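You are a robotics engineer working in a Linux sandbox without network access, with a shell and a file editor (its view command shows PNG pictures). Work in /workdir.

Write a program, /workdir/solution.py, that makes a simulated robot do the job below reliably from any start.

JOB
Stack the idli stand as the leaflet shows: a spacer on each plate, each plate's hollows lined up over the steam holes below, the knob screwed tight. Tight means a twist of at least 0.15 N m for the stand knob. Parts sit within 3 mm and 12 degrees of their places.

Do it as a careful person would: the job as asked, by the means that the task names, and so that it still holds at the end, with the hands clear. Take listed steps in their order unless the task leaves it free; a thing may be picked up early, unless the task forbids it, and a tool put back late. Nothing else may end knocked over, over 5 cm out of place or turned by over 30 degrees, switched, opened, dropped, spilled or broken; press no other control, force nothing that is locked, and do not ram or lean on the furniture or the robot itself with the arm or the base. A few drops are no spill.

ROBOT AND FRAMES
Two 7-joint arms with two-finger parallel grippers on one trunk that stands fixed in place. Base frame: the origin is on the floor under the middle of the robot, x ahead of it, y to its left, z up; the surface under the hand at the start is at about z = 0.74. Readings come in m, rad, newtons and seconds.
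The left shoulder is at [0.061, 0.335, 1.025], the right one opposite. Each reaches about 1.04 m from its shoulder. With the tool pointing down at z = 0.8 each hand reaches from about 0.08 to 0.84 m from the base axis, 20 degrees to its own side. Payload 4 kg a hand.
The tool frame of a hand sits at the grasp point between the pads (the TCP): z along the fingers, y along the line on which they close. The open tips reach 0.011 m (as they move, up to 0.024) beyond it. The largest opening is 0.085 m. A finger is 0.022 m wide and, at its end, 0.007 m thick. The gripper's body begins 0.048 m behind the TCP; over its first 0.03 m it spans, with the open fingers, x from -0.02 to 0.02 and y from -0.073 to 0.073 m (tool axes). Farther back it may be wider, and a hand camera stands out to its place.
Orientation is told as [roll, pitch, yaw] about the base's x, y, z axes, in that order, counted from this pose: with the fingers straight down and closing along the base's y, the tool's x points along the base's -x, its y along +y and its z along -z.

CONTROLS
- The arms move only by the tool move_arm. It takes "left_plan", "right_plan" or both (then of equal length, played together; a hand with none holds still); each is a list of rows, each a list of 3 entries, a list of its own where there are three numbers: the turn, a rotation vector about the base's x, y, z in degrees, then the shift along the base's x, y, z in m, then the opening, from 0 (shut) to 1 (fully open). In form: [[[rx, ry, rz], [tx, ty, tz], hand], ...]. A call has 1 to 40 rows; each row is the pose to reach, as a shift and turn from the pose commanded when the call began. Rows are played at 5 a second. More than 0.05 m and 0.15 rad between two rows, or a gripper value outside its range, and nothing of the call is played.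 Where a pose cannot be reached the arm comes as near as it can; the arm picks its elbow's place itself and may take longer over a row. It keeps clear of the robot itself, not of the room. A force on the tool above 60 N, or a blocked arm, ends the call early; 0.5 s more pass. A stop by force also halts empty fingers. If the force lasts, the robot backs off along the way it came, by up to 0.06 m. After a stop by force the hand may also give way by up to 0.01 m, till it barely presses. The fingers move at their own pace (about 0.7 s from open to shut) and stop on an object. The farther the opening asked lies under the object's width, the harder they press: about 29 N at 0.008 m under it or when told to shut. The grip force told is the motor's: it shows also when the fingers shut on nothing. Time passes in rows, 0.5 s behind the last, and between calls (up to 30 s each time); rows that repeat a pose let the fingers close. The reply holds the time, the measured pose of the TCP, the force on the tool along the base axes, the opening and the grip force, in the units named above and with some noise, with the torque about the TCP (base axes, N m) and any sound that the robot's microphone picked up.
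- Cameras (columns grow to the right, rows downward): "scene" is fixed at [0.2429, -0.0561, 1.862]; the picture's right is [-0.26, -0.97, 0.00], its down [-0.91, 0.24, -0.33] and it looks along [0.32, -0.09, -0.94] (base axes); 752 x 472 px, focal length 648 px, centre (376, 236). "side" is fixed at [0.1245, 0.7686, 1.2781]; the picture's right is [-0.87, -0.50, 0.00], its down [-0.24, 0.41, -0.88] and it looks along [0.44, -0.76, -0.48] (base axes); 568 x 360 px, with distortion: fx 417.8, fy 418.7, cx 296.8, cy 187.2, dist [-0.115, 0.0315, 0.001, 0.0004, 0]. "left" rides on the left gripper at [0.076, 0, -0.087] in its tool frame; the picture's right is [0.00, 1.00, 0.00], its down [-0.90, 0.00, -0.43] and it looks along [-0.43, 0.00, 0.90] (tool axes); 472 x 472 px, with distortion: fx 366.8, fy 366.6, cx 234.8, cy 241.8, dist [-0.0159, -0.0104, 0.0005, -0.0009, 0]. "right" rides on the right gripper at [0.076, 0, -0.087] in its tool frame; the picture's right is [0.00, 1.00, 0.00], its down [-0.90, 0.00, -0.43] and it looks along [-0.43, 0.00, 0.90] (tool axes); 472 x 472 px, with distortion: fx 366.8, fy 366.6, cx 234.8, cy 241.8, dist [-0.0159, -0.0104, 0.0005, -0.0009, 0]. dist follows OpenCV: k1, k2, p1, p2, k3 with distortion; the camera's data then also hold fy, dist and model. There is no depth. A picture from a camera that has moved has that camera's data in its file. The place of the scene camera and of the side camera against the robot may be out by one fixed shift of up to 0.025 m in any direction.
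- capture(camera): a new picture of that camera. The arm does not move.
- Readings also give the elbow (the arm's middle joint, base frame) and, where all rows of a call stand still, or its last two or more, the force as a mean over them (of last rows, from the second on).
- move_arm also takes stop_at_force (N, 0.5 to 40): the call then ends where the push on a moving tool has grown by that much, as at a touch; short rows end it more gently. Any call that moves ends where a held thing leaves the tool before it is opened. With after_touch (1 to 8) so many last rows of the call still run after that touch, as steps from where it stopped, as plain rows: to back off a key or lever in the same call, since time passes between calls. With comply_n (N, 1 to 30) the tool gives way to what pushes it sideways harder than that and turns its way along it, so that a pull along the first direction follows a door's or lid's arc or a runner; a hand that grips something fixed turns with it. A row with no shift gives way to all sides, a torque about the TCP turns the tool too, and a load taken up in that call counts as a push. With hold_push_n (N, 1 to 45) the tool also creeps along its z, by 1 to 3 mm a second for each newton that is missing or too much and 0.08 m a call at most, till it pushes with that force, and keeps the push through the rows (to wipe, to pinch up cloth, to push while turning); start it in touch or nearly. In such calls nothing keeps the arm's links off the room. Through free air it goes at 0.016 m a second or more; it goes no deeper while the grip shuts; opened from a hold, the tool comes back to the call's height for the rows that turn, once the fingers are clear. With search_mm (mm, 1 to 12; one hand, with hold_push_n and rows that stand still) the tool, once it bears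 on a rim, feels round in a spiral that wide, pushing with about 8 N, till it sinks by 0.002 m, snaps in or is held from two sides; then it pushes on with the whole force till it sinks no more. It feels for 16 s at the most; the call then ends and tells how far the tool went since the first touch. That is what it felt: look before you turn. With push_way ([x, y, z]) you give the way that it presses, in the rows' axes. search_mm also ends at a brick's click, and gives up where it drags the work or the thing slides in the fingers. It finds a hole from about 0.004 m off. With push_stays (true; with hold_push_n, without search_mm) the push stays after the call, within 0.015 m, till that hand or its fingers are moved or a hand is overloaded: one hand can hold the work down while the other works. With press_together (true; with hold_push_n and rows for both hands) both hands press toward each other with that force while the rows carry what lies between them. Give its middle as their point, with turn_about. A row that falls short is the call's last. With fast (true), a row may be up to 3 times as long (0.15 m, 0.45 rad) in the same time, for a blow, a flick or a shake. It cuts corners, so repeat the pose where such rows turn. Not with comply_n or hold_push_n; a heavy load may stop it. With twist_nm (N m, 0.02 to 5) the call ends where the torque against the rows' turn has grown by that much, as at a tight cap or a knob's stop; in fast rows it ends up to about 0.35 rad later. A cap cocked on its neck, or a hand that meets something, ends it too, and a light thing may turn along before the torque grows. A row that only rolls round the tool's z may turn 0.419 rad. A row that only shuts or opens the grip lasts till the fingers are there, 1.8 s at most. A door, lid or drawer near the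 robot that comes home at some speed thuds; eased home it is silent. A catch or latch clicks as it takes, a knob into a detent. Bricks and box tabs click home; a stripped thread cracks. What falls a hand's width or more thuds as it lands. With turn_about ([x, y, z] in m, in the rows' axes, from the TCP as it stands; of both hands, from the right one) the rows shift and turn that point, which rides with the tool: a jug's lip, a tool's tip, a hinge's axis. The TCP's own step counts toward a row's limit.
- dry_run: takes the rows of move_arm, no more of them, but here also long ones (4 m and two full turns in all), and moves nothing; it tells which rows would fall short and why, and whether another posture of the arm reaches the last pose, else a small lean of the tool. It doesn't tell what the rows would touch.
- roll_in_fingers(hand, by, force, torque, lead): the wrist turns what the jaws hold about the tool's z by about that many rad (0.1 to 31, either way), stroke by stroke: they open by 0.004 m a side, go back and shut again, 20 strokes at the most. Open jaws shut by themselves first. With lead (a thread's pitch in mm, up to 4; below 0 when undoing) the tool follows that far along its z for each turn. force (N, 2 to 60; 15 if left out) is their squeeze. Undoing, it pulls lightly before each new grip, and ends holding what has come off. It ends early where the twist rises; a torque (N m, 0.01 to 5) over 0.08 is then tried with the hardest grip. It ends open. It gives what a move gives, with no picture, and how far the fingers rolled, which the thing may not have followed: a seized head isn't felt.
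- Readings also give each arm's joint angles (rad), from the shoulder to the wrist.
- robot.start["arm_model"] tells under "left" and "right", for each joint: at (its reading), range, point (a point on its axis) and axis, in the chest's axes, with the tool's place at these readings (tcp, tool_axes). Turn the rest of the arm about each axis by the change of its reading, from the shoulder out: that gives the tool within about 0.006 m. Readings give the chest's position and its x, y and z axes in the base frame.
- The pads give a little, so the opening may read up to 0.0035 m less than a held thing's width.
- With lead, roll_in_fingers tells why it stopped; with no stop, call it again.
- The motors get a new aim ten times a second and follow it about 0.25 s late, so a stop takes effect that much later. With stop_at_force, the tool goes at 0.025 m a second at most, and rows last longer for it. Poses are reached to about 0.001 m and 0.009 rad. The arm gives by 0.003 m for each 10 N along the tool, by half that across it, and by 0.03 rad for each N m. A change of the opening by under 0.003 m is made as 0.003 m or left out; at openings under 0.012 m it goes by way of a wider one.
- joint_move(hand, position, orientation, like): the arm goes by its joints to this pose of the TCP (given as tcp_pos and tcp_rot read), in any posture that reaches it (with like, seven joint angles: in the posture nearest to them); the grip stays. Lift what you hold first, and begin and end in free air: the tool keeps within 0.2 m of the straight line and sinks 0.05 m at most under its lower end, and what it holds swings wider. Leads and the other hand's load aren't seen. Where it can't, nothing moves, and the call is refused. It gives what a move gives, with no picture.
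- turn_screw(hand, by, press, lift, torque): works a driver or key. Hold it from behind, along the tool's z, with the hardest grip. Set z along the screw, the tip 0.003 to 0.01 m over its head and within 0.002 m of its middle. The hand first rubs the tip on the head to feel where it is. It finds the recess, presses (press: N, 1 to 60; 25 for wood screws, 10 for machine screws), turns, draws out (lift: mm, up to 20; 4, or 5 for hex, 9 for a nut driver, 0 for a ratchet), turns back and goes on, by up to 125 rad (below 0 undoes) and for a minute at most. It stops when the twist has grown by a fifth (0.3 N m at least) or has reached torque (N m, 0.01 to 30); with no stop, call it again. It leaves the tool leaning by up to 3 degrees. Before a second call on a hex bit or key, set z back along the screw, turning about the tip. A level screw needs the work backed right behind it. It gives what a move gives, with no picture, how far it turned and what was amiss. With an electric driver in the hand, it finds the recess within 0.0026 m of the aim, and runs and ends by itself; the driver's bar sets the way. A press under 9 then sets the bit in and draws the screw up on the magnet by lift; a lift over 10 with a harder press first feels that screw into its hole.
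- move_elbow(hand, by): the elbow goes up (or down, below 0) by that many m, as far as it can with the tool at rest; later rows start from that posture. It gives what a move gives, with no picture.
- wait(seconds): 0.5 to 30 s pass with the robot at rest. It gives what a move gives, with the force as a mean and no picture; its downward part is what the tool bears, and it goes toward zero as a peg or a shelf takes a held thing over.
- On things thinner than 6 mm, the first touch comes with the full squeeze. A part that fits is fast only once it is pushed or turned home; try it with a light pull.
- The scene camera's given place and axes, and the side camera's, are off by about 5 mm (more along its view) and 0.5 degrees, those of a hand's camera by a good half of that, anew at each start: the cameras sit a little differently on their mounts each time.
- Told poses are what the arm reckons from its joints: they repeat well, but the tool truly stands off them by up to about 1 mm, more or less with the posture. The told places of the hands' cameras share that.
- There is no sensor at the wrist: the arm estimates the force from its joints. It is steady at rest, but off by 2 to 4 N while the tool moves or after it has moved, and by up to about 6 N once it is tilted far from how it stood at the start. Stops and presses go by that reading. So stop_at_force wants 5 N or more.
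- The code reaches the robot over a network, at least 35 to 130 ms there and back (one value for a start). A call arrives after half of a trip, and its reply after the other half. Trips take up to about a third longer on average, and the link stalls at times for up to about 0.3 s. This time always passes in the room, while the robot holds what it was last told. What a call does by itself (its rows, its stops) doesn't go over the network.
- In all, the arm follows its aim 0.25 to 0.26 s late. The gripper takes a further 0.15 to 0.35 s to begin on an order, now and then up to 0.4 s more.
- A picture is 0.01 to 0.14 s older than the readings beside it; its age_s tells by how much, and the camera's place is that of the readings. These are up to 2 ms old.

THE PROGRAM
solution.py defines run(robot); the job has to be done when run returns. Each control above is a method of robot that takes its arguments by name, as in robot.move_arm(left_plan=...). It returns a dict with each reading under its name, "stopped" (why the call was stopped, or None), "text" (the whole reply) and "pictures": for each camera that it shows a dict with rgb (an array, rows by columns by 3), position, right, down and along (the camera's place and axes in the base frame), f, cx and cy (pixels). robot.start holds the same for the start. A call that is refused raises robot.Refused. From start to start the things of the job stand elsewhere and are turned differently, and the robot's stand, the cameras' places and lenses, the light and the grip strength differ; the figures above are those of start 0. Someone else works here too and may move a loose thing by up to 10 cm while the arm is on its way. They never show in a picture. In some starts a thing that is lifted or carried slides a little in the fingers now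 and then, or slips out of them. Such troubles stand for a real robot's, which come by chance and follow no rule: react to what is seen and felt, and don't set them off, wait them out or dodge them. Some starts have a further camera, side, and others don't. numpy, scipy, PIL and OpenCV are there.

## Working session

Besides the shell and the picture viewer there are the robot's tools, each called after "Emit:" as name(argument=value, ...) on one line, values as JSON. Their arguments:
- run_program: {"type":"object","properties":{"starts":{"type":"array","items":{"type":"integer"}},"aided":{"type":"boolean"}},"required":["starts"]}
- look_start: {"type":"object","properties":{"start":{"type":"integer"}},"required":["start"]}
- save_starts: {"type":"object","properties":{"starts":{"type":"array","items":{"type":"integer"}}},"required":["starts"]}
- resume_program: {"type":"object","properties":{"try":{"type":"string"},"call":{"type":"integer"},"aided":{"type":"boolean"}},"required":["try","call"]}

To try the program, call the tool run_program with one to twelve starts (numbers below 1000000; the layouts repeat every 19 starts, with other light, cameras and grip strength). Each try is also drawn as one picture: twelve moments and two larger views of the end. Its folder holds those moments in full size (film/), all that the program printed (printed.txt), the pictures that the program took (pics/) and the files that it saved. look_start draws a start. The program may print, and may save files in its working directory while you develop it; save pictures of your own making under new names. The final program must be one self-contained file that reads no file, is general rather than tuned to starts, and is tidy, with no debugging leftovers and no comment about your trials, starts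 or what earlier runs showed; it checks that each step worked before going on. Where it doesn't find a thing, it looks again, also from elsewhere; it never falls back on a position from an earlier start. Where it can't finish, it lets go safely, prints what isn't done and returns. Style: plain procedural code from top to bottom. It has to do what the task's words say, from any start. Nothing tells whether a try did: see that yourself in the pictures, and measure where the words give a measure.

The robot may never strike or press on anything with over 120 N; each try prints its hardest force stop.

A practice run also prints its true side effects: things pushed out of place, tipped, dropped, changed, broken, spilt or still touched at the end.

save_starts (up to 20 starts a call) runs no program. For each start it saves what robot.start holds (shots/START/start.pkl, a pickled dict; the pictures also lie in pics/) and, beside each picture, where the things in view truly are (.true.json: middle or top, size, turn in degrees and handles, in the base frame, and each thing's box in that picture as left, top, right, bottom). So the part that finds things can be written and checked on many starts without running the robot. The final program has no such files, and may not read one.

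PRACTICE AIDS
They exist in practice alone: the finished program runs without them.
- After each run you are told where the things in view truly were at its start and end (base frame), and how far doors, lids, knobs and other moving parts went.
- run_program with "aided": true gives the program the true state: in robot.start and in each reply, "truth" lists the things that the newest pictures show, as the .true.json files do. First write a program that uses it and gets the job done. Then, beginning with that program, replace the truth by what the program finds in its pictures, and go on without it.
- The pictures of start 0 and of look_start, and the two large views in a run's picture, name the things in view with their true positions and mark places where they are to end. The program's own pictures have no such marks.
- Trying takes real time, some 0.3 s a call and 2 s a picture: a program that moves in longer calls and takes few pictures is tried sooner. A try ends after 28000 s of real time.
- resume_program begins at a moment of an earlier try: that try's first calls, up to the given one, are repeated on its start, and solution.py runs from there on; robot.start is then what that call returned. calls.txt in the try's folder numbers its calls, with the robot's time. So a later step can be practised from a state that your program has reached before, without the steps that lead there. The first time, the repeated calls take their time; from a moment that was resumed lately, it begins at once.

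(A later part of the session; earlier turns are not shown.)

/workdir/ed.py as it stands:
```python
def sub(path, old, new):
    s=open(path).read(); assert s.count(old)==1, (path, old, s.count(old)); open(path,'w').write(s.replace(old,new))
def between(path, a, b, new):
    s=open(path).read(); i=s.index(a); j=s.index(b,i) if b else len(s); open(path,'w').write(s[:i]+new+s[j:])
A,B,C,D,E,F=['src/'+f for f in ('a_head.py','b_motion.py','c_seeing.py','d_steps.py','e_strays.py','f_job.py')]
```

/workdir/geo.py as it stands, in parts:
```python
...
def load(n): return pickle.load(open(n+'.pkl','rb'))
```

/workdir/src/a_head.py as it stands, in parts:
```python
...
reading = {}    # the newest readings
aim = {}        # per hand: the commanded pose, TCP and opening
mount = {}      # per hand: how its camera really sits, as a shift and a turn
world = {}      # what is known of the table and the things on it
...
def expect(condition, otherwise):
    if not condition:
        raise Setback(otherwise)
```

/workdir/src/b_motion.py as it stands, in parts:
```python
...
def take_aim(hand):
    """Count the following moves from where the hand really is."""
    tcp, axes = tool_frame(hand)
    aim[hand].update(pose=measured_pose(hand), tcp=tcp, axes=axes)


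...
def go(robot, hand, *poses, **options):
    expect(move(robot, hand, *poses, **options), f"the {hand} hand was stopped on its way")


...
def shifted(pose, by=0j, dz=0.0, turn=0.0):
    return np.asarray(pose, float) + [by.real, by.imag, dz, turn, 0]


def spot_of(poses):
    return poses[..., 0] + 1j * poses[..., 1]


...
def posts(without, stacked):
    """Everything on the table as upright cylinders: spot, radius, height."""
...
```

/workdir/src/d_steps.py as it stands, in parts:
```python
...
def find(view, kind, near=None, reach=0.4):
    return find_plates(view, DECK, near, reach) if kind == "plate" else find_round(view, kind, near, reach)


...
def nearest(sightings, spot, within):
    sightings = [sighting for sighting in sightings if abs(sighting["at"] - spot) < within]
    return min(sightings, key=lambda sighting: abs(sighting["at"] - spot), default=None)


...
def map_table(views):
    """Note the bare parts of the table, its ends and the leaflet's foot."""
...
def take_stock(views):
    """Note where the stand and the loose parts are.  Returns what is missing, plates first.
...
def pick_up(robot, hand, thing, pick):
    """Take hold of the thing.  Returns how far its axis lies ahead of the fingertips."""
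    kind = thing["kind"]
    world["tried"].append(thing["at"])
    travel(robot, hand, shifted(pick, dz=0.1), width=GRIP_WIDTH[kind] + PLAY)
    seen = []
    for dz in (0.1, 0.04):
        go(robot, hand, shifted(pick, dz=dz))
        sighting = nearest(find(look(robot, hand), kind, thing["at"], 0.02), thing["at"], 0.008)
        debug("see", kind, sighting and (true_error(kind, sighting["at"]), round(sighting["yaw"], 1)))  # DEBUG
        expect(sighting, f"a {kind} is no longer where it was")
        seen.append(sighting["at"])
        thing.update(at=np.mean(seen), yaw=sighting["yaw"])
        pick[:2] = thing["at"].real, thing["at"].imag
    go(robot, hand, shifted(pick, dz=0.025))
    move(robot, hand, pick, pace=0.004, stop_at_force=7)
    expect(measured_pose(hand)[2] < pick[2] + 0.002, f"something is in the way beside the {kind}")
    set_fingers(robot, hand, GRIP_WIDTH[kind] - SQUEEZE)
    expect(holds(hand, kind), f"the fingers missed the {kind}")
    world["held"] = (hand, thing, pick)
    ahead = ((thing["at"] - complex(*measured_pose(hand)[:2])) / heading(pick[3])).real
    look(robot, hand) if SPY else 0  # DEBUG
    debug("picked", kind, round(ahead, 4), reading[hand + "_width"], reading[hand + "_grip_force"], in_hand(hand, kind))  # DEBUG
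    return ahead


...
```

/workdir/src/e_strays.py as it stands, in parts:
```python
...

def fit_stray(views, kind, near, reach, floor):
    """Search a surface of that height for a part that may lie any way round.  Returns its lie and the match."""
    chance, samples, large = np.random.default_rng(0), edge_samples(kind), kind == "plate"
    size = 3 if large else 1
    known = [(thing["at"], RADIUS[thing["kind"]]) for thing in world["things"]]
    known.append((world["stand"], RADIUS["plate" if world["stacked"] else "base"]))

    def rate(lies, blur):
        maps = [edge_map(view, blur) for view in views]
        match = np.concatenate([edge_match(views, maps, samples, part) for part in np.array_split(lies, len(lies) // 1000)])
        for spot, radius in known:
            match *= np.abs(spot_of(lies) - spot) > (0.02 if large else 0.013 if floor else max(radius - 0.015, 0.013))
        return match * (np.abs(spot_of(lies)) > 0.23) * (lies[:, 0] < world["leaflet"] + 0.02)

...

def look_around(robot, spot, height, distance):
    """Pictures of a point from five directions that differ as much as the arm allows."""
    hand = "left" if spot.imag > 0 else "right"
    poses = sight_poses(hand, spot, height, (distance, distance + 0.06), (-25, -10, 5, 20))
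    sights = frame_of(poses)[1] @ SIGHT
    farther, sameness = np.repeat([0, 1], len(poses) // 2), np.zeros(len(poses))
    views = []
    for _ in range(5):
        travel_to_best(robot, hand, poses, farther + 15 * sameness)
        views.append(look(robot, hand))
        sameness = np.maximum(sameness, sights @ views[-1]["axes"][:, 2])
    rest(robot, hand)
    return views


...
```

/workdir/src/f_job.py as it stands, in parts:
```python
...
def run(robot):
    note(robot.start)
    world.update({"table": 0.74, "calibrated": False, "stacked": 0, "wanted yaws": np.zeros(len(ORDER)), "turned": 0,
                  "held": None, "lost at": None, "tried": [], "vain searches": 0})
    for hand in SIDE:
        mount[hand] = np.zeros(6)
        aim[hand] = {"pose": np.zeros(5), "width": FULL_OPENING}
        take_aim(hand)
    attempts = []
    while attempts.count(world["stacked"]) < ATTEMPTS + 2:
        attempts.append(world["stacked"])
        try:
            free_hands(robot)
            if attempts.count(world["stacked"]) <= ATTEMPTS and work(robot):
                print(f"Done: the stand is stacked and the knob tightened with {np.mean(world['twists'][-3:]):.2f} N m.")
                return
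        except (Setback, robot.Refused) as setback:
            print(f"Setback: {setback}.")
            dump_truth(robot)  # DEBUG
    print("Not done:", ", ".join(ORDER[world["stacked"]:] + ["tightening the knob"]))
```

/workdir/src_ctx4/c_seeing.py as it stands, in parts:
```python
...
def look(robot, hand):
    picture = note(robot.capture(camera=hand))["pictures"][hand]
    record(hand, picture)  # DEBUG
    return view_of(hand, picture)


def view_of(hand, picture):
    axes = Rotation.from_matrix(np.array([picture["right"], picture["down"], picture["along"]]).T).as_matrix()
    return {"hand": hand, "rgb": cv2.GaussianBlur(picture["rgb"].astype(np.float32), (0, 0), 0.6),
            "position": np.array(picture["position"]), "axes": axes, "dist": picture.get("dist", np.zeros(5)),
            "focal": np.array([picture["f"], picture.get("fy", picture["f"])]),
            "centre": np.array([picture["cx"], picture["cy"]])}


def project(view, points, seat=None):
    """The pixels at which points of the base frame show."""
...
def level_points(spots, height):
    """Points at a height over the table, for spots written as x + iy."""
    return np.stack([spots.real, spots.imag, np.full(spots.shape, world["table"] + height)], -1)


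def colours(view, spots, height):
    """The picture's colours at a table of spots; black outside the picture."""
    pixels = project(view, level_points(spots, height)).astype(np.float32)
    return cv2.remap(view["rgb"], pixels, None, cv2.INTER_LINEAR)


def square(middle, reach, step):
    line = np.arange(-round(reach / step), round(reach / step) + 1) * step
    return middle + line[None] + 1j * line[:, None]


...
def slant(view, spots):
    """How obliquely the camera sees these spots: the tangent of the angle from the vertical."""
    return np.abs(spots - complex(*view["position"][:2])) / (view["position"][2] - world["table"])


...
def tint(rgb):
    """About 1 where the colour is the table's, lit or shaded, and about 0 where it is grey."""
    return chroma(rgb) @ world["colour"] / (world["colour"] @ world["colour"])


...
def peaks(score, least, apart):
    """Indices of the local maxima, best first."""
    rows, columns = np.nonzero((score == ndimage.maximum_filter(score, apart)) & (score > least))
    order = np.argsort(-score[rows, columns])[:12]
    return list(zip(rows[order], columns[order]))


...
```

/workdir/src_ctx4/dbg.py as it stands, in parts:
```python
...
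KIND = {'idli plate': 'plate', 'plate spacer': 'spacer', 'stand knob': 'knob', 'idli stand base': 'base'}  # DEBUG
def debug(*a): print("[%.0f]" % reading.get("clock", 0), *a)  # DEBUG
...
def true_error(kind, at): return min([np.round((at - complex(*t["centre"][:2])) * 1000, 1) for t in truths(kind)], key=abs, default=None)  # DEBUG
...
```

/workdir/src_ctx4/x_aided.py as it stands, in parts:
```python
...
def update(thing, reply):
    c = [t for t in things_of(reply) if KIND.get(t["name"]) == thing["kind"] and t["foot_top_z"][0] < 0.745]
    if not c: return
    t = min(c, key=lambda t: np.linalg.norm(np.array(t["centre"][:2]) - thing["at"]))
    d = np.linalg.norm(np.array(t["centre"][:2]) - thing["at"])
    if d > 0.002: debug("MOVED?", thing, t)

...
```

View /workdir/v/m.png

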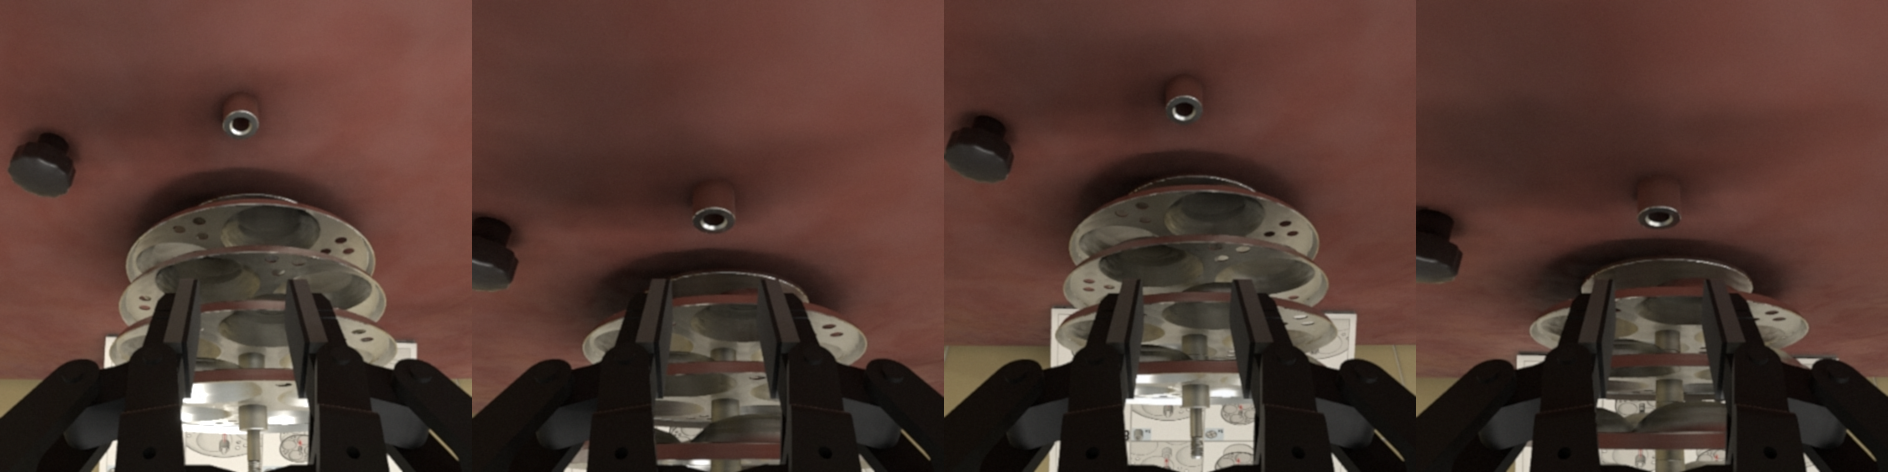

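```bash
cd /workdir && python - <<'E'
from ed import *
sub(D,'''    for dz in (0.1, 0.04):
        go(robot, hand, shifted(pick, dz=dz))
        sighting = nearest(find(look(robot, hand), kind, thing["at"], 0.02), thing["at"], 0.008)
        debug("see", kind, sighting and (true_error(kind, sighting["at"]), round(sighting["yaw"], 1)))  # DEBUG
        expect(sighting''','''    for heights in ((0.1, 0.14), (0.04, 0.1, 0.14)):
        for dz in heights:
            go(robot, hand, shifted(pick, dz=dz))
            sighting = nearest(find(look(robot, hand), kind, thing["at"], 0.02), thing["at"], 0.008)
            debug("see", kind, sighting and (true_error(kind, sighting["at"]), round(sighting["yaw"], 1)))  # DEBUG
            if sighting:
                break
        expect(sighting''')
sub(B,'''            take_aim(hand)
            expect("left the tool"''','''            aim[hand].update(pose=chunk[-1], tcp=tcps[-1], axes=axes[-1])
            if reply["stopped"] or "out of reach" in reply["text"]:
                take_aim(hand)
            expect("left the tool"''')
sub(E,'''def look_around(''','''def hidden(eyes, spots, floor):
    """Whether the known things stand between the eyes and what lies at these spots, on a surface of that height."""
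    reach = (spot_of(eyes) - spots) / (eyes[..., 2] - world["table"] - floor - 0.008)
    result = np.zeros(reach.shape, bool)
    for spot, radius, top in posts(None, world["stacked"]):
        rise = np.clip(((spot - spots) / (reach + 1e-9)).real, -0.008, top - floor - 0.008)
        result |= (np.abs(spots + rise * reach - spot) < radius + 0.004) & (top > floor + 0.008)
    return result


def odd_spots(views):
    """Where the table does not look bare although nothing is known to be there, the plainest cases first."""
    spots = square(0.5, 0.7, 0.003)[:, 130:380]
    odd, counted = np.zeros(spots.shape), np.zeros(spots.shape)
    for view in views:
        pixels = project(view, level_points(spots, 0.008)) / view["centre"]
        shown = (np.abs(pixels - [1, 0.62]) < [0.95, 0.58]).all(-1) & (slant(view, spots) < 1.5) & ~hidden(view["position"], spots, 0)
        odd += shown * np.clip(1.6 - 1.6 * tint(colours(view, spots, 0.008)), 0, 1)
        counted += shown
    share = ndimage.uniform_filter(odd / (counted + 1), 4)
    found = [(spots[peak], share[peak]) for peak in peaks(share * on_table(spots), 0.15, 11)]
    debug("odd", [(np.round(s, 3), round(v, 2)) for s, v in found])  # DEBUG
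    return [spot for spot, _ in found]


def look_around(''')
sub(E,'''def fit_stray(''','''def on_table(spots):
    """Whether the spots lie on the part of the table that the hands can get at."""
    between = (spots.imag > world["ends"][0] + 0.02) & (spots.imag < world["ends"][1] - 0.02)
    return between & (np.abs(spots) > 0.23) & (spots.real > 0.2) & (spots.real < world["leaflet"] - 0.012)


def fit_stray(''')
sub(E,'''match * (np.abs(spot_of(lies)) > 0.23) * (lies[:, 0] < world["leaflet"] + 0.02)''','match * on_table(spot_of(lies))')
E
cat > t_odd.py <<'E'
import pickle, sys, numpy as np, time
src=''.join(open('src/'+f).read() for f in ['a_head.py','dbg.py','b_motion.py','c_seeing.py','d_steps.py','e_strays.py','f_job.py'])
exec(src)
def case(run,t):
    L=pickle.load(open(f'runs/{run}/log.pkl','rb'))
    es=[e for e in L if e['reading']['clock']<=t and e['tag']=='scan'][-24:]
    e=es[-1]; reading.update(e['reading']); mount.update(e['mount'])
    world.update({'table':e['table'],'stand':e['stand'],'stacked':e['stacked'],'colour':e['colour'],'tried':[],'lost at':None,'wanted yaws':np.zeros(9),'top yaw':0})
    views=[]
    for e in es:
        e['pic']['rgb']=cv2.imdecode(e['pic']['png'],1); views.append(view_of(e['hand'],e['pic']))
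    global debug
    d=debug; debug=lambda *a:0
    missing=take_stock(views); map_table(views); debug=d
    T={tuple(x['centre']):x for e in es for x in (e['truth']['things'] if isinstance(e['truth'],dict) else e['truth'])}
    print(run,t,missing,world['leaflet'],world['ends'],[(KIND[x['name']],x['centre'],x['tilt']) for x in T.values() if x['name'] in KIND and x['tilt']>5])
    t0=time.time(); odd_spots(views); print(round(time.time()-t0,1))
    return views
if __name__=='__main__':
  for run,t in (('024_start11',1115),('024_start14',855),('024_start17',468),('024_start15',907),('024_start9',592),('024_start9',1217),('023_start9',567),('023_start2',301),('023_start1',809),('023_start5',530)):
    case(run,t)
E
python t_odd.py
```

```text
024_start11 1115 ['spacer'] 0.8250000000000006 (-0.6899999999999997, 0.6800000000000015) [('spacer', [0.589, 0.143, 0.749], 90)]
[1112] odd [((0.341+0.003j), 0.92), ((0.35+0.162j), 0.92), ((0.308+0.003j), 0.91), ((0.287+0.162j), 0.9), ((0.353+0.075j), 0.9), ((0.35+0.324j), 0.89), ((0.338-0.081j), 0.89), ((0.353-0.126j), 0.89), ((0.245-0.021j), 0.89), ((0.338-0.333j), 0.88), ((0.245+0.156j), 0.87), ((0.332-0.177j), 0.87)]
0.7
024_start14 855 ['knob'] 0.7550000000000006 (-0.6899999999999997, 0.6350000000000016) [('knob', [0.451, -0.023, 0.754], 66)]
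[852] odd [((0.296+0.159j), 0.9), ((0.293+0.159j), 0.9), ((0.296-0.006j), 0.9), ((0.305-0.006j), 0.9), ((0.302-0.006j), 0.9), ((0.299-0.006j), 0.9), ((0.296-0.156j), 0.88), ((0.305+0.087j), 0.88), ((0.305-0.045j), 0.88), ((0.302+0.114j), 0.88), ((0.233+0.156j), 0.88), ((0.299-0.12j), 0.87)]
0.6
024_start17 468 ['spacer'] 0.7250000000000005 (-0.6799999999999997, 0.6800000000000015) [('spacer', [0.434, 0.054, 0.749], 90)]
[465] odd [((0.299+0.003j), 0.91), ((0.302+0.162j), 0.9), ((0.251-0.015j), 0.89), ((0.251-0.012j), 0.89), ((0.251-0.003j), 0.89), ((0.251+0j), 0.89), ((0.251-0.009j), 0.89), ((0.251-0.006j), 0.89), ((0.305-0.156j), 0.88), ((0.305+0.111j), 0.87), ((0.245+0.168j), 0.86), ((0.29+0.327j), 0.86)]
0.8
024_start15 907 ['knob'] 0.7450000000000006 (-0.6799999999999997, 0.6800000000000015) [('knob', [0.498, -0.241, 0.754], 66)]
[904] odd [((0.728+0.162j), 0.91), ((0.731+0.162j), 0.91), ((0.254+0.006j), 0.89), ((0.257+0.006j), 0.89), ((0.728+0.102j), 0.88), ((0.242+0.162j), 0.87), ((0.203+0.174j), 0.84), ((0.254+0.075j), 0.84), ((0.248-0.321j), 0.83), ((0.254+0.336j), 0.83), ((0.221+0.084j), 0.83), ((0.203-0.156j), 0.81)]
0.6
024_start9 592 ['spacer'] 0.8650000000000007 (-0.6849999999999997, 0.6850000000000014) []
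[589] odd [((0.356+0j), 0.92), ((0.359+0j), 0.92), ((0.338+0j), 0.92), ((0.392+0j), 0.92), ((0.389+0j), 0.92), ((0.395+0j), 0.92), ((0.389+0.159j), 0.92), ((0.398+0j), 0.92), ((0.395+0.159j), 0.92), ((0.392+0.159j), 0.92), ((0.377+0.159j), 0.92), ((0.38+0.159j), 0.92)]
0.7
024_start9 1217 [] 0.8650000000000007 (-0.6849999999999997, 0.6850000000000014) [('knob', [0.538, 0.038, 0.756], 180)]
[1215] odd [((0.401-0.162j), 0.92), ((0.359+0.006j), 0.92), ((0.359+0j), 0.92), ((0.359+0.003j), 0.92), ((0.404+0j), 0.92), ((0.395+0.003j), 0.92), ((0.404+0.003j), 0.92), ((0.401+0j), 0.92), ((0.401+0.003j), 0.92), ((0.404+0.006j), 0.92), ((0.401+0.006j), 0.92), ((0.395+0.006j), 0.92)]
0.7
023_start9 567 ['spacer'] 0.8650000000000007 (-0.6849999999999997, 0.6850000000000014) [('spacer', [0.552, -0.067, 0.749], 90)]
[564] odd [((0.365+0.003j), 0.92), ((0.374+0.003j), 0.92), ((0.377+0.006j), 0.92), ((0.362+0.003j), 0.92), ((0.368+0.003j), 0.92), ((0.377+0.003j), 0.92), ((0.371+0.003j), 0.92), ((0.377+0.165j), 0.92), ((0.338+0.003j), 0.92), ((0.341+0.003j), 0.92), ((0.404+0.006j), 0.92), ((0.404+0.003j), 0.92)]
0.8
023_start2 301 ['spacer'] 0.8900000000000007 (-0.6849999999999997, 0.6200000000000014) [('spacer', [0.536, -0.19, 0.749], 90)]
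[298] odd [((0.356+0.006j), 0.92), ((0.377+0.162j), 0.92), ((0.398+0.006j), 0.92), ((0.38+0.168j), 0.92), ((0.404+0.006j), 0.92), ((0.383-0.156j), 0.92), ((0.404+0.168j), 0.92), ((0.302+0.162j), 0.91), ((0.299+0.162j), 0.91), ((0.302+0.168j), 0.91), ((0.299+0.168j), 0.91), ((0.332-0.138j), 0.91)]
0.9
023_start1 809 ['spacer'] 0.7650000000000006 (-0.6799999999999997, 0.6550000000000016) [('spacer', [0.499, 0.056, 0.749], 90)]
[806] odd [((0.302+0.003j), 0.91), ((0.302-0.003j), 0.91), ((0.302+0j), 0.91), ((0.299+0.159j), 0.91), ((0.302-0.144j), 0.9), ((0.257-0.006j), 0.89), ((0.257+0j), 0.89), ((0.257+0.003j), 0.89), ((0.257-0.012j), 0.89), ((0.257-0.015j), 0.89), ((0.257-0.009j), 0.89), ((0.257-0.003j), 0.89)]
0.8
023_start5 530 ['spacer'] 0.8700000000000007 (-0.6849999999999997, 0.6700000000000015) [('spacer', [0.886, -0.081, 0.009], 90)]
[527] odd [((0.335+0.33j), 0.88), ((0.308+0.108j), 0.88), ((0.368+0.114j), 0.86), ((0.335+0.093j), 0.86), ((0.404-0.336j), 0.86), ((0.389-0.234j), 0.86), ((0.395-0.234j), 0.86), ((0.392-0.234j), 0.86), ((0.395-0.231j), 0.86), ((0.374-0.381j), 0.86), ((0.338-0.342j), 0.86), ((0.371-0.381j), 0.86)]
0.7
```

```bash
cd /workdir && ls && wc -l src/*.py && cat src/a_head.py src/b_motion.py
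```

```text
__pycache__
build.py
cal.pkl
ed.py
est.py
geo.py
lg.py
lib0.py
lib1.py
mkx.sh
pics
runs
shots
show.sh
solution.py
src
src_ctx3
src_ctx4
start0
t_blob.py
t_close.py
t_coarse.py
t_dbg.py
t_est.py
t_est2.py
t_fit.py
t_fit2.py
t_fk.py
t_groups.py
t_holes.py
t_kin.py
t_knob.py
t_odd.py
t_plan.py
t_reg.py
t_rest.py
t_right.py
t_right2.py
t_see.py
v
   85 src/a_head.py
  298 src/b_motion.py
  204 src/c_seeing.py
  480 src/d_steps.py
   19 src/dbg.py
  235 src/e_strays.py
   56 src/f_job.py
  151 src/x_aided.py
   64 src/x_drop.py
   34 src/x_knob.py
   21 src/x_line.py
   17 src/x_peck.py
   28 src/x_press.py
    3 src/z_cfg.py
    4 src/z_dbg.py
   25 src/z_drop.py
 1724 total
"""Stack the idli stand: four plates with a spacer on each, every plate turned 45 degrees
from the one below, and the knob screwed tight on top.

The hands lean while they hold a part, so that the rod passes beside the gripper and the
part can be guided all the way down.  A hand pose is [x, y, z, yaw, lean]: the place of the
fingertips' lowest point in metres, then two angles in degrees.  A spot on the table is the
complex number x + iy.
"""
import itertools

import cv2
import numpy as np
from scipy import ndimage
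from scipy.optimize import least_squares
from scipy.spatial.transform import Rotation

# ---------------------------------------------------------------- the parts (metres)

KINDS = ["plate", "spacer", "knob"]
ORDER = ["plate", "spacer"] * 4 + ["knob"]
RADIUS = {"plate": 0.0925, "spacer": 0.0085, "knob": 0.016, "base": 0.062}
HEIGHT = {"plate": 0.028, "spacer": 0.016, "knob": 0.031, "rod": 0.168}
GRIP_WIDTH = {"plate": 0.018, "spacer": 0.017, "knob": 0.032, "rod": 0.008}
GRIP_DEPTH = {"plate": 0.011, "spacer": 0.013, "knob": 0.022, "rod": 0.01}
BELLY = {"plate": 0.012, "spacer": 0.0, "knob": 0.0}    # how far a part hangs below its bore
DECK = 0.0144           # height of a plate's steam holes over its lowest point
COLLAR = 0.028          # height of the face that the first plate rests on
LEVEL = 0.016           # what a plate or a spacer adds to the stack
ROD_TOP = HEIGHT["rod"]
ROD_RADIUS = 0.004
KNOB_LEAD_IN = 0.005    # how far the knob slips over the rod before its thread takes
THREAD_PITCH = 0.00125
RUN_DOWN = 1890         # degrees that the knob turns before it nears the stack
STEAM_HOLES = np.array([radius * np.exp(1j * np.radians(45 + 90 * quarter + aside))
                        for quarter in range(4) for radius, aside in ((0.0621, 0), (0.0766, -6.01), (0.0766, 6.01))])
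# Height and radius of the outline that a round thing shows from above.
OUTLINE = {"spacer": (0.016, 0.0085), "knob": (0.0275, 0.0152), "base": (0.003, 0.062)}
# The shape of a part, measured along its axis from its waist, where it is gripped: the waist's height,
# its cylinders (lower end, upper end, radius) and the mouths of its bore.
WAIST = {"plate": 0.021, "spacer": 0.008, "knob": 0.022}
CYLINDERS = {"plate": [(-0.0065, -0.003, 0.0925), (-0.006, 0.007, 0.009)], "spacer": [(-0.008, 0.008, 0.0085)],
             "knob": [(-0.0057, 0.0057, 0.0155), (-0.022, -0.009, 0.0085)]}
MOUTHS = {"plate": [0.007], "spacer": [-0.008, 0.008], "knob": [-0.022]}
BORE_RADIUS = 0.0047
LIKENESS = {"plate": 0.45, "spacer": 0.45, "knob": 0.38}    # share of its edges by which a part is known for sure
TIPPING = {"plate": 60, "spacer": 30, "knob": 18}           # tilt in degrees from which a part rights itself

# ---------------------------------------------------------------- the robot

SIDE = {"left": 1, "right": -1}
OTHER = {"left": "right", "right": "left"}
DOWN = np.diag([-1.0, 1.0, -1.0])
POSTURE = [0.0, 0.35, 0.0, 1.6, -0.4, 1.35, -1.2]
CAMERA = np.array([0.076, 0.0, -0.087])
SIGHT = np.array([-0.43, 0.0, 0.903])
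FULL_OPENING = 0.085
PLAY = 0.016            # the fingers open this much wider than the part
SQUEEZE = 0.012         # and are told to shut this much narrower
TRAVEL = 0.2            # height of the fingertips at which the hand and its load clear the rod
LEANS = (0, 15, 25, 31, 37)
ATTEMPTS = 6            # at one step, before the job is given up
# Balls (x, y, z, radius in the tool frame) that cover the hand and the wrist, fingers left out.
HAND_BALLS = np.array([
    [0, 0.052, -0.058, 0.022], [0, -0.052, -0.058, 0.022], [0, 0.018, -0.07, 0.026], [0, -0.018, -0.07, 0.026],
    [-0.038, 0, -0.097, 0.021], [0.078, 0, -0.098, 0.024], [0.06, 0.025, -0.152, 0.028], [0.06, -0.025, -0.152, 0.028],
    [0, 0, -0.12, 0.043], [0, 0, -0.18, 0.047], [0, 0, -0.245, 0.05], [0, 0, -0.31, 0.06]])
# The same for one finger, with y counted from its pad.
FINGER_BALLS = np.array([
    [0.007, 0.004, 0.019, 0.005], [-0.007, 0.004, 0.019, 0.005], [0.005, 0.007, 0.008, 0.008],
    [-0.005, 0.007, 0.008, 0.008], [0, 0.008, -0.006, 0.013], [0, 0.014, -0.026, 0.02]])

reading = {}    # the newest readings
aim = {}        # per hand: the commanded pose, TCP and opening
mount = {}      # per hand: how its camera really sits, as a shift and a turn
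world = {}      # what is known of the table and the things on it


class Setback(Exception):
    """A step did not turn out as expected."""


def expect(condition, otherwise):
    if not condition:
        raise Setback(otherwise)


# ---------------------------------------------------------------- moving

def note(reply):
    reading.update({key: value for key, value in reply.items() if key != "pictures"})
    return reply


def frame_of(pose):
    """TCP position and tool axes for a pose or an array of poses."""
    pose = np.asarray(pose, float)
    axes = Rotation.from_euler("yz", np.stack([-pose[..., 4], pose[..., 3]], -1), degrees=True).as_matrix() @ DOWN
    corner = 0.010 * np.clip(pose[..., 4] / 20, -1, 1)
    return pose[..., :3] - axes[..., 0] * corner[..., None] - axes[..., 2] * 0.0235, axes


def tool_frame(hand):
    axes = Rotation.from_euler("xyz", reading[hand + "_tcp_rot"]).as_matrix() @ DOWN
    return np.array(reading[hand + "_tcp_pos"]), axes


def measured_pose(hand):
    tcp, axes = tool_frame(hand)
    yaw = np.degrees(np.arctan2(-axes[0, 1], axes[1, 1]))
    yaw += 360 * np.round((aim[hand]["pose"][3] - yaw) / 360)
    pose = np.array([0, 0, 0, yaw, np.degrees(np.arctan2(-axes[2, 0], -axes[2, 2]))])
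    pose[:3] = tcp - frame_of(pose)[0]
    return pose


def take_aim(hand):
    """Count the following moves from where the hand really is."""
    tcp, axes = tool_frame(hand)
    aim[hand].update(pose=measured_pose(hand), tcp=tcp, axes=axes)


def move(robot, hand, *poses, width=None, pace=0.045, swing=0.135, pressing=False, **options):
    """Go through the poses in straight legs, by pace (m) and swing (rad) a row.  Returns whether
    the last one was reached; a pressing hand is not expected to get there."""
    if width is not None:
        aim[hand]["width"] = width
    opening = float(np.clip(aim[hand]["width"] / FULL_OPENING, 0, 1))
    steps, last = [], aim[hand]["pose"]
    for pose in np.array(poses, float):
        turn = np.radians(np.hypot(*(pose - last)[3:]))
        rows = int(np.ceil(max((np.linalg.norm((pose - last)[:3]) + 0.03 * turn) / pace, turn / swing, 1)))
        speed = np.ones(rows) if options else np.r_[0.5, np.ones(rows - 1), 0.5]
        if not np.allclose(pose, last):
            steps += list(last + (pose - last) * (np.cumsum(speed) / speed.sum())[:, None])
        last = pose
    for chunk in np.array_split(np.array(steps + [last]), len(steps) // 22 + 1):
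        tcps, axes = frame_of(chunk)
        turns = Rotation.from_matrix(axes @ aim[hand]["axes"].T).as_rotvec(degrees=True)
        plan = [[turn.tolist(), shift.tolist(), opening] for turn, shift in zip(turns, tcps - aim[hand]["tcp"])]
        reply = note(robot.move_arm(**{hand + "_plan": plan}, **options))
        tcp, reached = tool_frame(hand)
        askew = Rotation.from_matrix(reached @ axes[-1].T)
        if reply["stopped"] or not pressing and (np.linalg.norm(tcp - tcps[-1]) > 0.006 or askew.magnitude() > 0.035):
            debug("move fell short", hand, np.round(chunk[-1], 3), np.round(tcp - tcps[-1], 4), extra_lines(reply)) if "changed by as much" not in reply["text"] else 0  # DEBUG
            aim[hand].update(pose=chunk[-1], tcp=tcps[-1], axes=axes[-1])
            if reply["stopped"] or "out of reach" in reply["text"]:
                take_aim(hand)
            expect("left the tool" not in reply["text"], f"a part slipped out of the {hand} hand")
            return False
        share = 0 if pressing or options else 0.25
        aim[hand].update(pose=chunk[-1], tcp=tcps[-1] + share * (tcp - tcps[-1]),
                         axes=Rotation.from_rotvec(share * askew.as_rotvec()).as_matrix() @ axes[-1])
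    return True


def go(robot, hand, *poses, **options):
    expect(move(robot, hand, *poses, **options), f"the {hand} hand was stopped on its way")


def set_fingers(robot, hand, width):
    aim[hand]["width"] = width
    row = [[0, 0, 0], [0, 0, 0], float(np.clip(width / FULL_OPENING, 0, 1))]
    note(robot.move_arm(**{hand + "_plan": [row] * 3}))


def shifted(pose, by=0j, dz=0.0, turn=0.0):
    return np.asarray(pose, float) + [by.real, by.imag, dz, turn, 0]


def spot_of(poses):
    return poses[..., 0] + 1j * poses[..., 1]


def heading(yaw):
    return np.exp(1j * np.radians(yaw))


def aloft(pose):
    """The pose raised to where the hand and what it holds clear the rod."""
    pose = np.array(pose, float)
    pose[..., 2] = np.maximum(pose[..., 2], world["table"] + TRAVEL)
    return pose


def transit(start, goal):
    """Legs that lead an empty hand over all things to the goal, upright for a long turn."""
    start, goal = np.broadcast_arrays(start, goal)
    legs = np.stack([aloft(start) + (aloft(goal) - aloft(start)) * share for share in (0, 0.2, 0.8, 1)] + [goal], -2)
    legs[..., 1:3, 4] *= np.clip(1.5 - np.abs(goal - start)[..., 3:4] / 120, 0, 1)
    return legs


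def travel(robot, hand, goal, width=FULL_OPENING):
    legs = transit(aim[hand]["pose"], goal)
    go(robot, hand, *legs[[0, 3, 4] if abs(legs[0, 3] - legs[3, 3]) <= 60 else slice(None)], width=width)


def go_home(robot, hand):
    """Bring the empty hand high to its own side, with the arm in its usual posture."""
    home = np.array([0.46, SIDE[hand] * 0.38, world["table"] + 0.34, SIDE[hand] * 270, 0])
    start = aloft(aim[hand]["pose"])
    move(robot, hand, start)
    move(robot, hand, [np.clip(start[0], 0.42, 0.55), start[1], home[2] - 0.03, start[3], 0])
    tcp, axes = frame_of(home)
    angles = Rotation.from_matrix(axes @ DOWN).as_euler("xyz")
    note(robot.joint_move(hand=hand, position=tcp.tolist(), orientation=angles.tolist(), like=POSTURE))
    aim[hand]["pose"] = home
    take_aim(hand)


# ---------------------------------------------------------------- planning

def arm_chain(hand, joints):
    """Joint points, joint axes, TCP and tool axes for an array of postures."""
    model = reading["arm_model"][hand]
    turn = np.tile(np.array(reading["chest axes"]).T, (len(joints), 1, 1))
    origin = np.tile(reading["chest position"], (len(joints), 1))
    points, axes = [], []
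    for k in range(7):
        points.append(turn @ model["point"][k] + origin)
        axes.append(turn @ model["axis"][k])
        step = Rotation.from_rotvec(axes[k] * (joints[:, k] - model["at"][k])[:, None]).as_matrix()
        turn = step @ turn
        origin = np.einsum("nij,nj->ni", step, origin - points[k]) + points[k]
    return np.stack(points, 1), np.stack(axes, 1), turn @ model["tcp"] + origin, turn @ np.array(model["tool_axes"]).T


def hand_balls(poses, width):
    """Middles (n, m, 3) and radii (m) of the balls that cover the hand at each pose."""
    finger = FINGER_BALLS + [0, width / 2, 0, 0]
    balls = np.vstack([HAND_BALLS, finger, finger * [1, -1, 1, 1]])
    tcp, axes = frame_of(poses)
    return tcp[:, None] + balls[:, :3] @ axes.transpose(0, 2, 1), balls[:, 3]


def room_gap(middles, radii):
    """Least distance of each set of balls from the leaflet's slope and from the table's ends."""
    height = middles[..., 2] - world["table"]
    slope = np.maximum(0.88 * (world["leaflet"] + 0.5 * height - middles[..., 0]), height - 0.27)
    ends = np.minimum(middles[..., 1] - world["ends"][0], world["ends"][1] - middles[..., 1]) + 0.09
    return (np.minimum(slope, ends) - radii).min(-1)


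def stack_height():
    """Height over the table of the face that the next part is to rest on."""
    return COLLAR + LEVEL * world["stacked"]


def top_deck(stacked):
    """Height of the uppermost plate's steam holes when that many parts are on the stand."""
    return COLLAR - BELLY["plate"] + DECK + 2 * LEVEL * min((stacked - 1) // 2, 3)


def posts(without, stacked):
    """Everything on the table as upright cylinders: spot, radius, height."""
    rows = [(world["stand"], ROD_RADIUS, ROD_TOP), (world["stand"], RADIUS["base"], 0.012)]
    if stacked:
        rows.append((world["stand"], RADIUS["plate"], top_deck(stacked) + 0.007))
    for thing in world["things"]:
        if thing is not without and thing["kind"] == "plate":
            rows += [(thing["at"], RADIUS["plate"], DECK + 0.007), (thing["at"], 0.009, HEIGHT["plate"])]
        elif thing is not without:
            rows.append((thing["at"], RADIUS[thing["kind"]] + 0.001, HEIGHT[thing["kind"]]))
    return rows


def clearance(poses, width, without=None, stacked=None, dipping=False):
    """Least distance between the things around and the hand, as it comes down to each pose.
    Dipping fingers may reach into a plate."""
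    middles, radii = hand_balls(np.concatenate([shifted(poses, dz=dz) for dz in (0, 0.02, 0.04, 0.07, 0.1, 0.14)]), width)
    gap = room_gap(middles, radii)
    for spot, radius, height in posts(without, world["stacked"] if stacked is None else stacked):
        beside = np.maximum(np.abs(spot_of(middles) - spot) - radius, 0)
        above = np.maximum(middles[..., 2] - world["table"] - height, 0)
        counted = len(HAND_BALLS) if dipping and radius == RADIUS["plate"] else None
        gap = np.minimum(gap, (np.hypot(beside, above) - radii)[:, :counted].min(-1))
    return gap.reshape(-1, len(poses)).min(0)


def route_costs(hand, goals, *further):
    """Follow a model of the arm to each goal and on through the further poses.  Smooth routes
    well inside the joints' ranges cost little; those that the arm cannot follow cost infinity."""
    low, high = np.array(reading["arm_model"][hand]["range"]).T
    joints = np.tile(reading[hand + "_joint angles"], (len(goals), 1))
    other_tcp, other_axes = tool_frame(OTHER[hand])
    other = other_tcp + np.outer([0, -0.1, -0.2, -0.3], other_axes[:, 2])
    last = np.tile(aim[hand]["pose"], (len(goals), 1))
    cost, strain = np.zeros(len(goals)), np.zeros(len(goals))
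    for leg in [*transit(last, goals).transpose(1, 0, 2), *further]:
        parts = int(np.ceil(max(np.linalg.norm((leg - last)[:, :3], axis=1).max() / 0.04,
                                np.abs(leg - last)[:, 3:].max() / 10, 1)))
        for share in np.r_[np.arange(1, parts + 1) / parts, 1]:
            poses = last + (leg - last) * share
            goal, goal_axes = frame_of(poses)
            points, axes, tcp, tool = arm_chain(hand, joints)
            error = np.c_[goal - tcp, Rotation.from_matrix(goal_axes @ tool.transpose(0, 2, 1)).as_rotvec()]
            jacobian = np.concatenate([np.cross(axes, tcp[:, None] - points), axes], 2)
            normal = jacobian.transpose(0, 2, 1) @ jacobian + 1e-4 * np.eye(6)
            change = (jacobian @ np.linalg.solve(normal, error[..., None]))[..., 0]
            joints = joints + change
            cost += 0.03 * np.abs(change).sum(1)
            middles, radii = hand_balls(poses, 0.03)
            apart = np.linalg.norm(middles[:, :len(HAND_BALLS), None] - other, axis=-1).min((1, 2))
            slack = np.minimum.reduce([
                (np.minimum(joints - low, high - joints) / [0.5, 0.5, 0.5, 0.25, 0.5, 0.3, 0.5]).min(1) - 0.1,
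                (joints[:, 3] - 0.35) / 0.5,
                (np.abs(joints[:, 5]) - 0.2) / 0.4,
                (points[:, 3, 2] - world["table"] - 0.3) / 0.2,
                room_gap(points[:, 3:4], 0.06) / 0.05,
                room_gap(middles, radii) / 0.02,
                (np.abs(spot_of(middles)) - radii - 0.1).min(1) / 0.05,
                (apart - 0.14) / 0.06])
            strain = np.maximum(strain, 1 - slack)
        last = leg
    return np.where(strain < 1, cost + 3 * strain ** 2, np.inf)


def yaws_of(hand, step=15):
    return SIDE[hand] * np.arange(-45, 346, step)


def sight_poses(hand, spot, height, distances, leans):
    """Poses from which the hand's camera looks at a point."""
    poses = np.array([[0, 0, 0, yaw, lean] for yaw in yaws_of(hand) for lean in leans], float)
    tcp, axes = frame_of(poses)
    target = [spot.real, spot.imag, world["table"] + height]
    return np.concatenate([np.c_[target - axes @ (SIGHT * distance + CAMERA) - tcp, poses[:, 3:]] for distance in distances])


def travel_to_best(robot, hand, poses, dislike=0.0):
    costs = route_costs(hand, poses) + dislike + np.where(clearance(poses, FULL_OPENING) > 0.02, 0, np.inf)
    expect(np.isfinite(costs.min()), f"the {hand} hand finds no place to look from")
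    travel(robot, hand, poses[costs.argmin()])


def rest(robot, hand):
    """Take the hand off to its own side, with the stand in view of its camera."""
    poses = sight_poses(hand, world["stand"], 0.05, (0.5, 0.56), (20, 27, 34))
    poses = poses[(SIDE[hand] * (poses[:, 1] - world["stand"].imag) > 0.25) & (poses[:, 2] > world["table"] + TRAVEL)]
    travel_to_best(robot, hand, poses, poses[:, 4] / 100)


def grip_poses(kind, spot, foot, yaws, lean):
    """Poses that hold a part whose lowest point is at that height over the table."""
    height = world["table"] + foot + HEIGHT[kind] - GRIP_DEPTH[kind]
    return np.array([[spot.real, spot.imag, height, yaw, lean] for yaw in yaws])


def ways_to_pick(hand, things, leans, stacked=None, margin=0.004):
    """The free and reachable grips on the things, easiest first: (thing, pose, cost of its tightness)."""
    ways = []
    for thing, lean in itertools.product(things, leans):
        poses = grip_poses(thing["kind"], thing["at"], 0, yaws_of(hand), lean)
        gaps = clearance(poses, GRIP_WIDTH[thing["kind"]] + PLAY, thing, stacked)
        dislike = 1.5 * np.clip(1 - gaps / 0.02, 0, 1) + 2 * abs(thing["at"] - world["stand"]) + lean / 200
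        ways += [(thing, pose, cost) for pose, gap, cost in zip(poses, gaps, dislike) if gap > margin]
    if not ways:
        return []
    costs = route_costs(hand, np.array([way[1] for way in ways])) + [way[2] for way in ways]
    return [ways[k] for k in np.argsort(costs)[:60] if np.isfinite(costs[k])]


def plan_carry(things, goal, foot, leans=LEANS, wanted_yaw=None):
    """The easiest way to take one of the things to the goal: (hand, thing, pick pose, place pose), or None."""
    kind = things[0]["kind"]
    width = GRIP_WIDTH[kind] + PLAY
    leans = [lean for lean in leans
             if clearance(grip_poses(kind, goal, foot, yaws_of("left"), lean), width, things[0]).max() > 0.005]
    best, best_cost = None, np.inf
    for hand in SIDE:
        options = []
        for thing, pick, cost in ways_to_pick(hand, things, leans):
            turns = np.arange(-90, 91, 30) if wanted_yaw is None else (wanted_yaw - thing["yaw"]) % 90 + np.arange(-180, 91, 90)
            places = grip_poses(kind, goal, foot, pick[3] + turns, pick[4])
            options += [(thing, pick, place, cost) for place in places[clearance(places, width, thing) > 0.005]]
        if options:
            picks, places, dislike = (np.array([option[k] for option in options]) for k in (1, 2, 3))
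            costs = route_costs(hand, picks, aloft(picks), aloft(places), places) + dislike
            if costs.min() < best_cost:
                best, best_cost = (hand, *options[costs.argmin()][:3]), costs.min()
    debug("plan", kind, round(best_cost, 2), best and (best[0], best[2], best[3]))  # DEBUG
    return best
```

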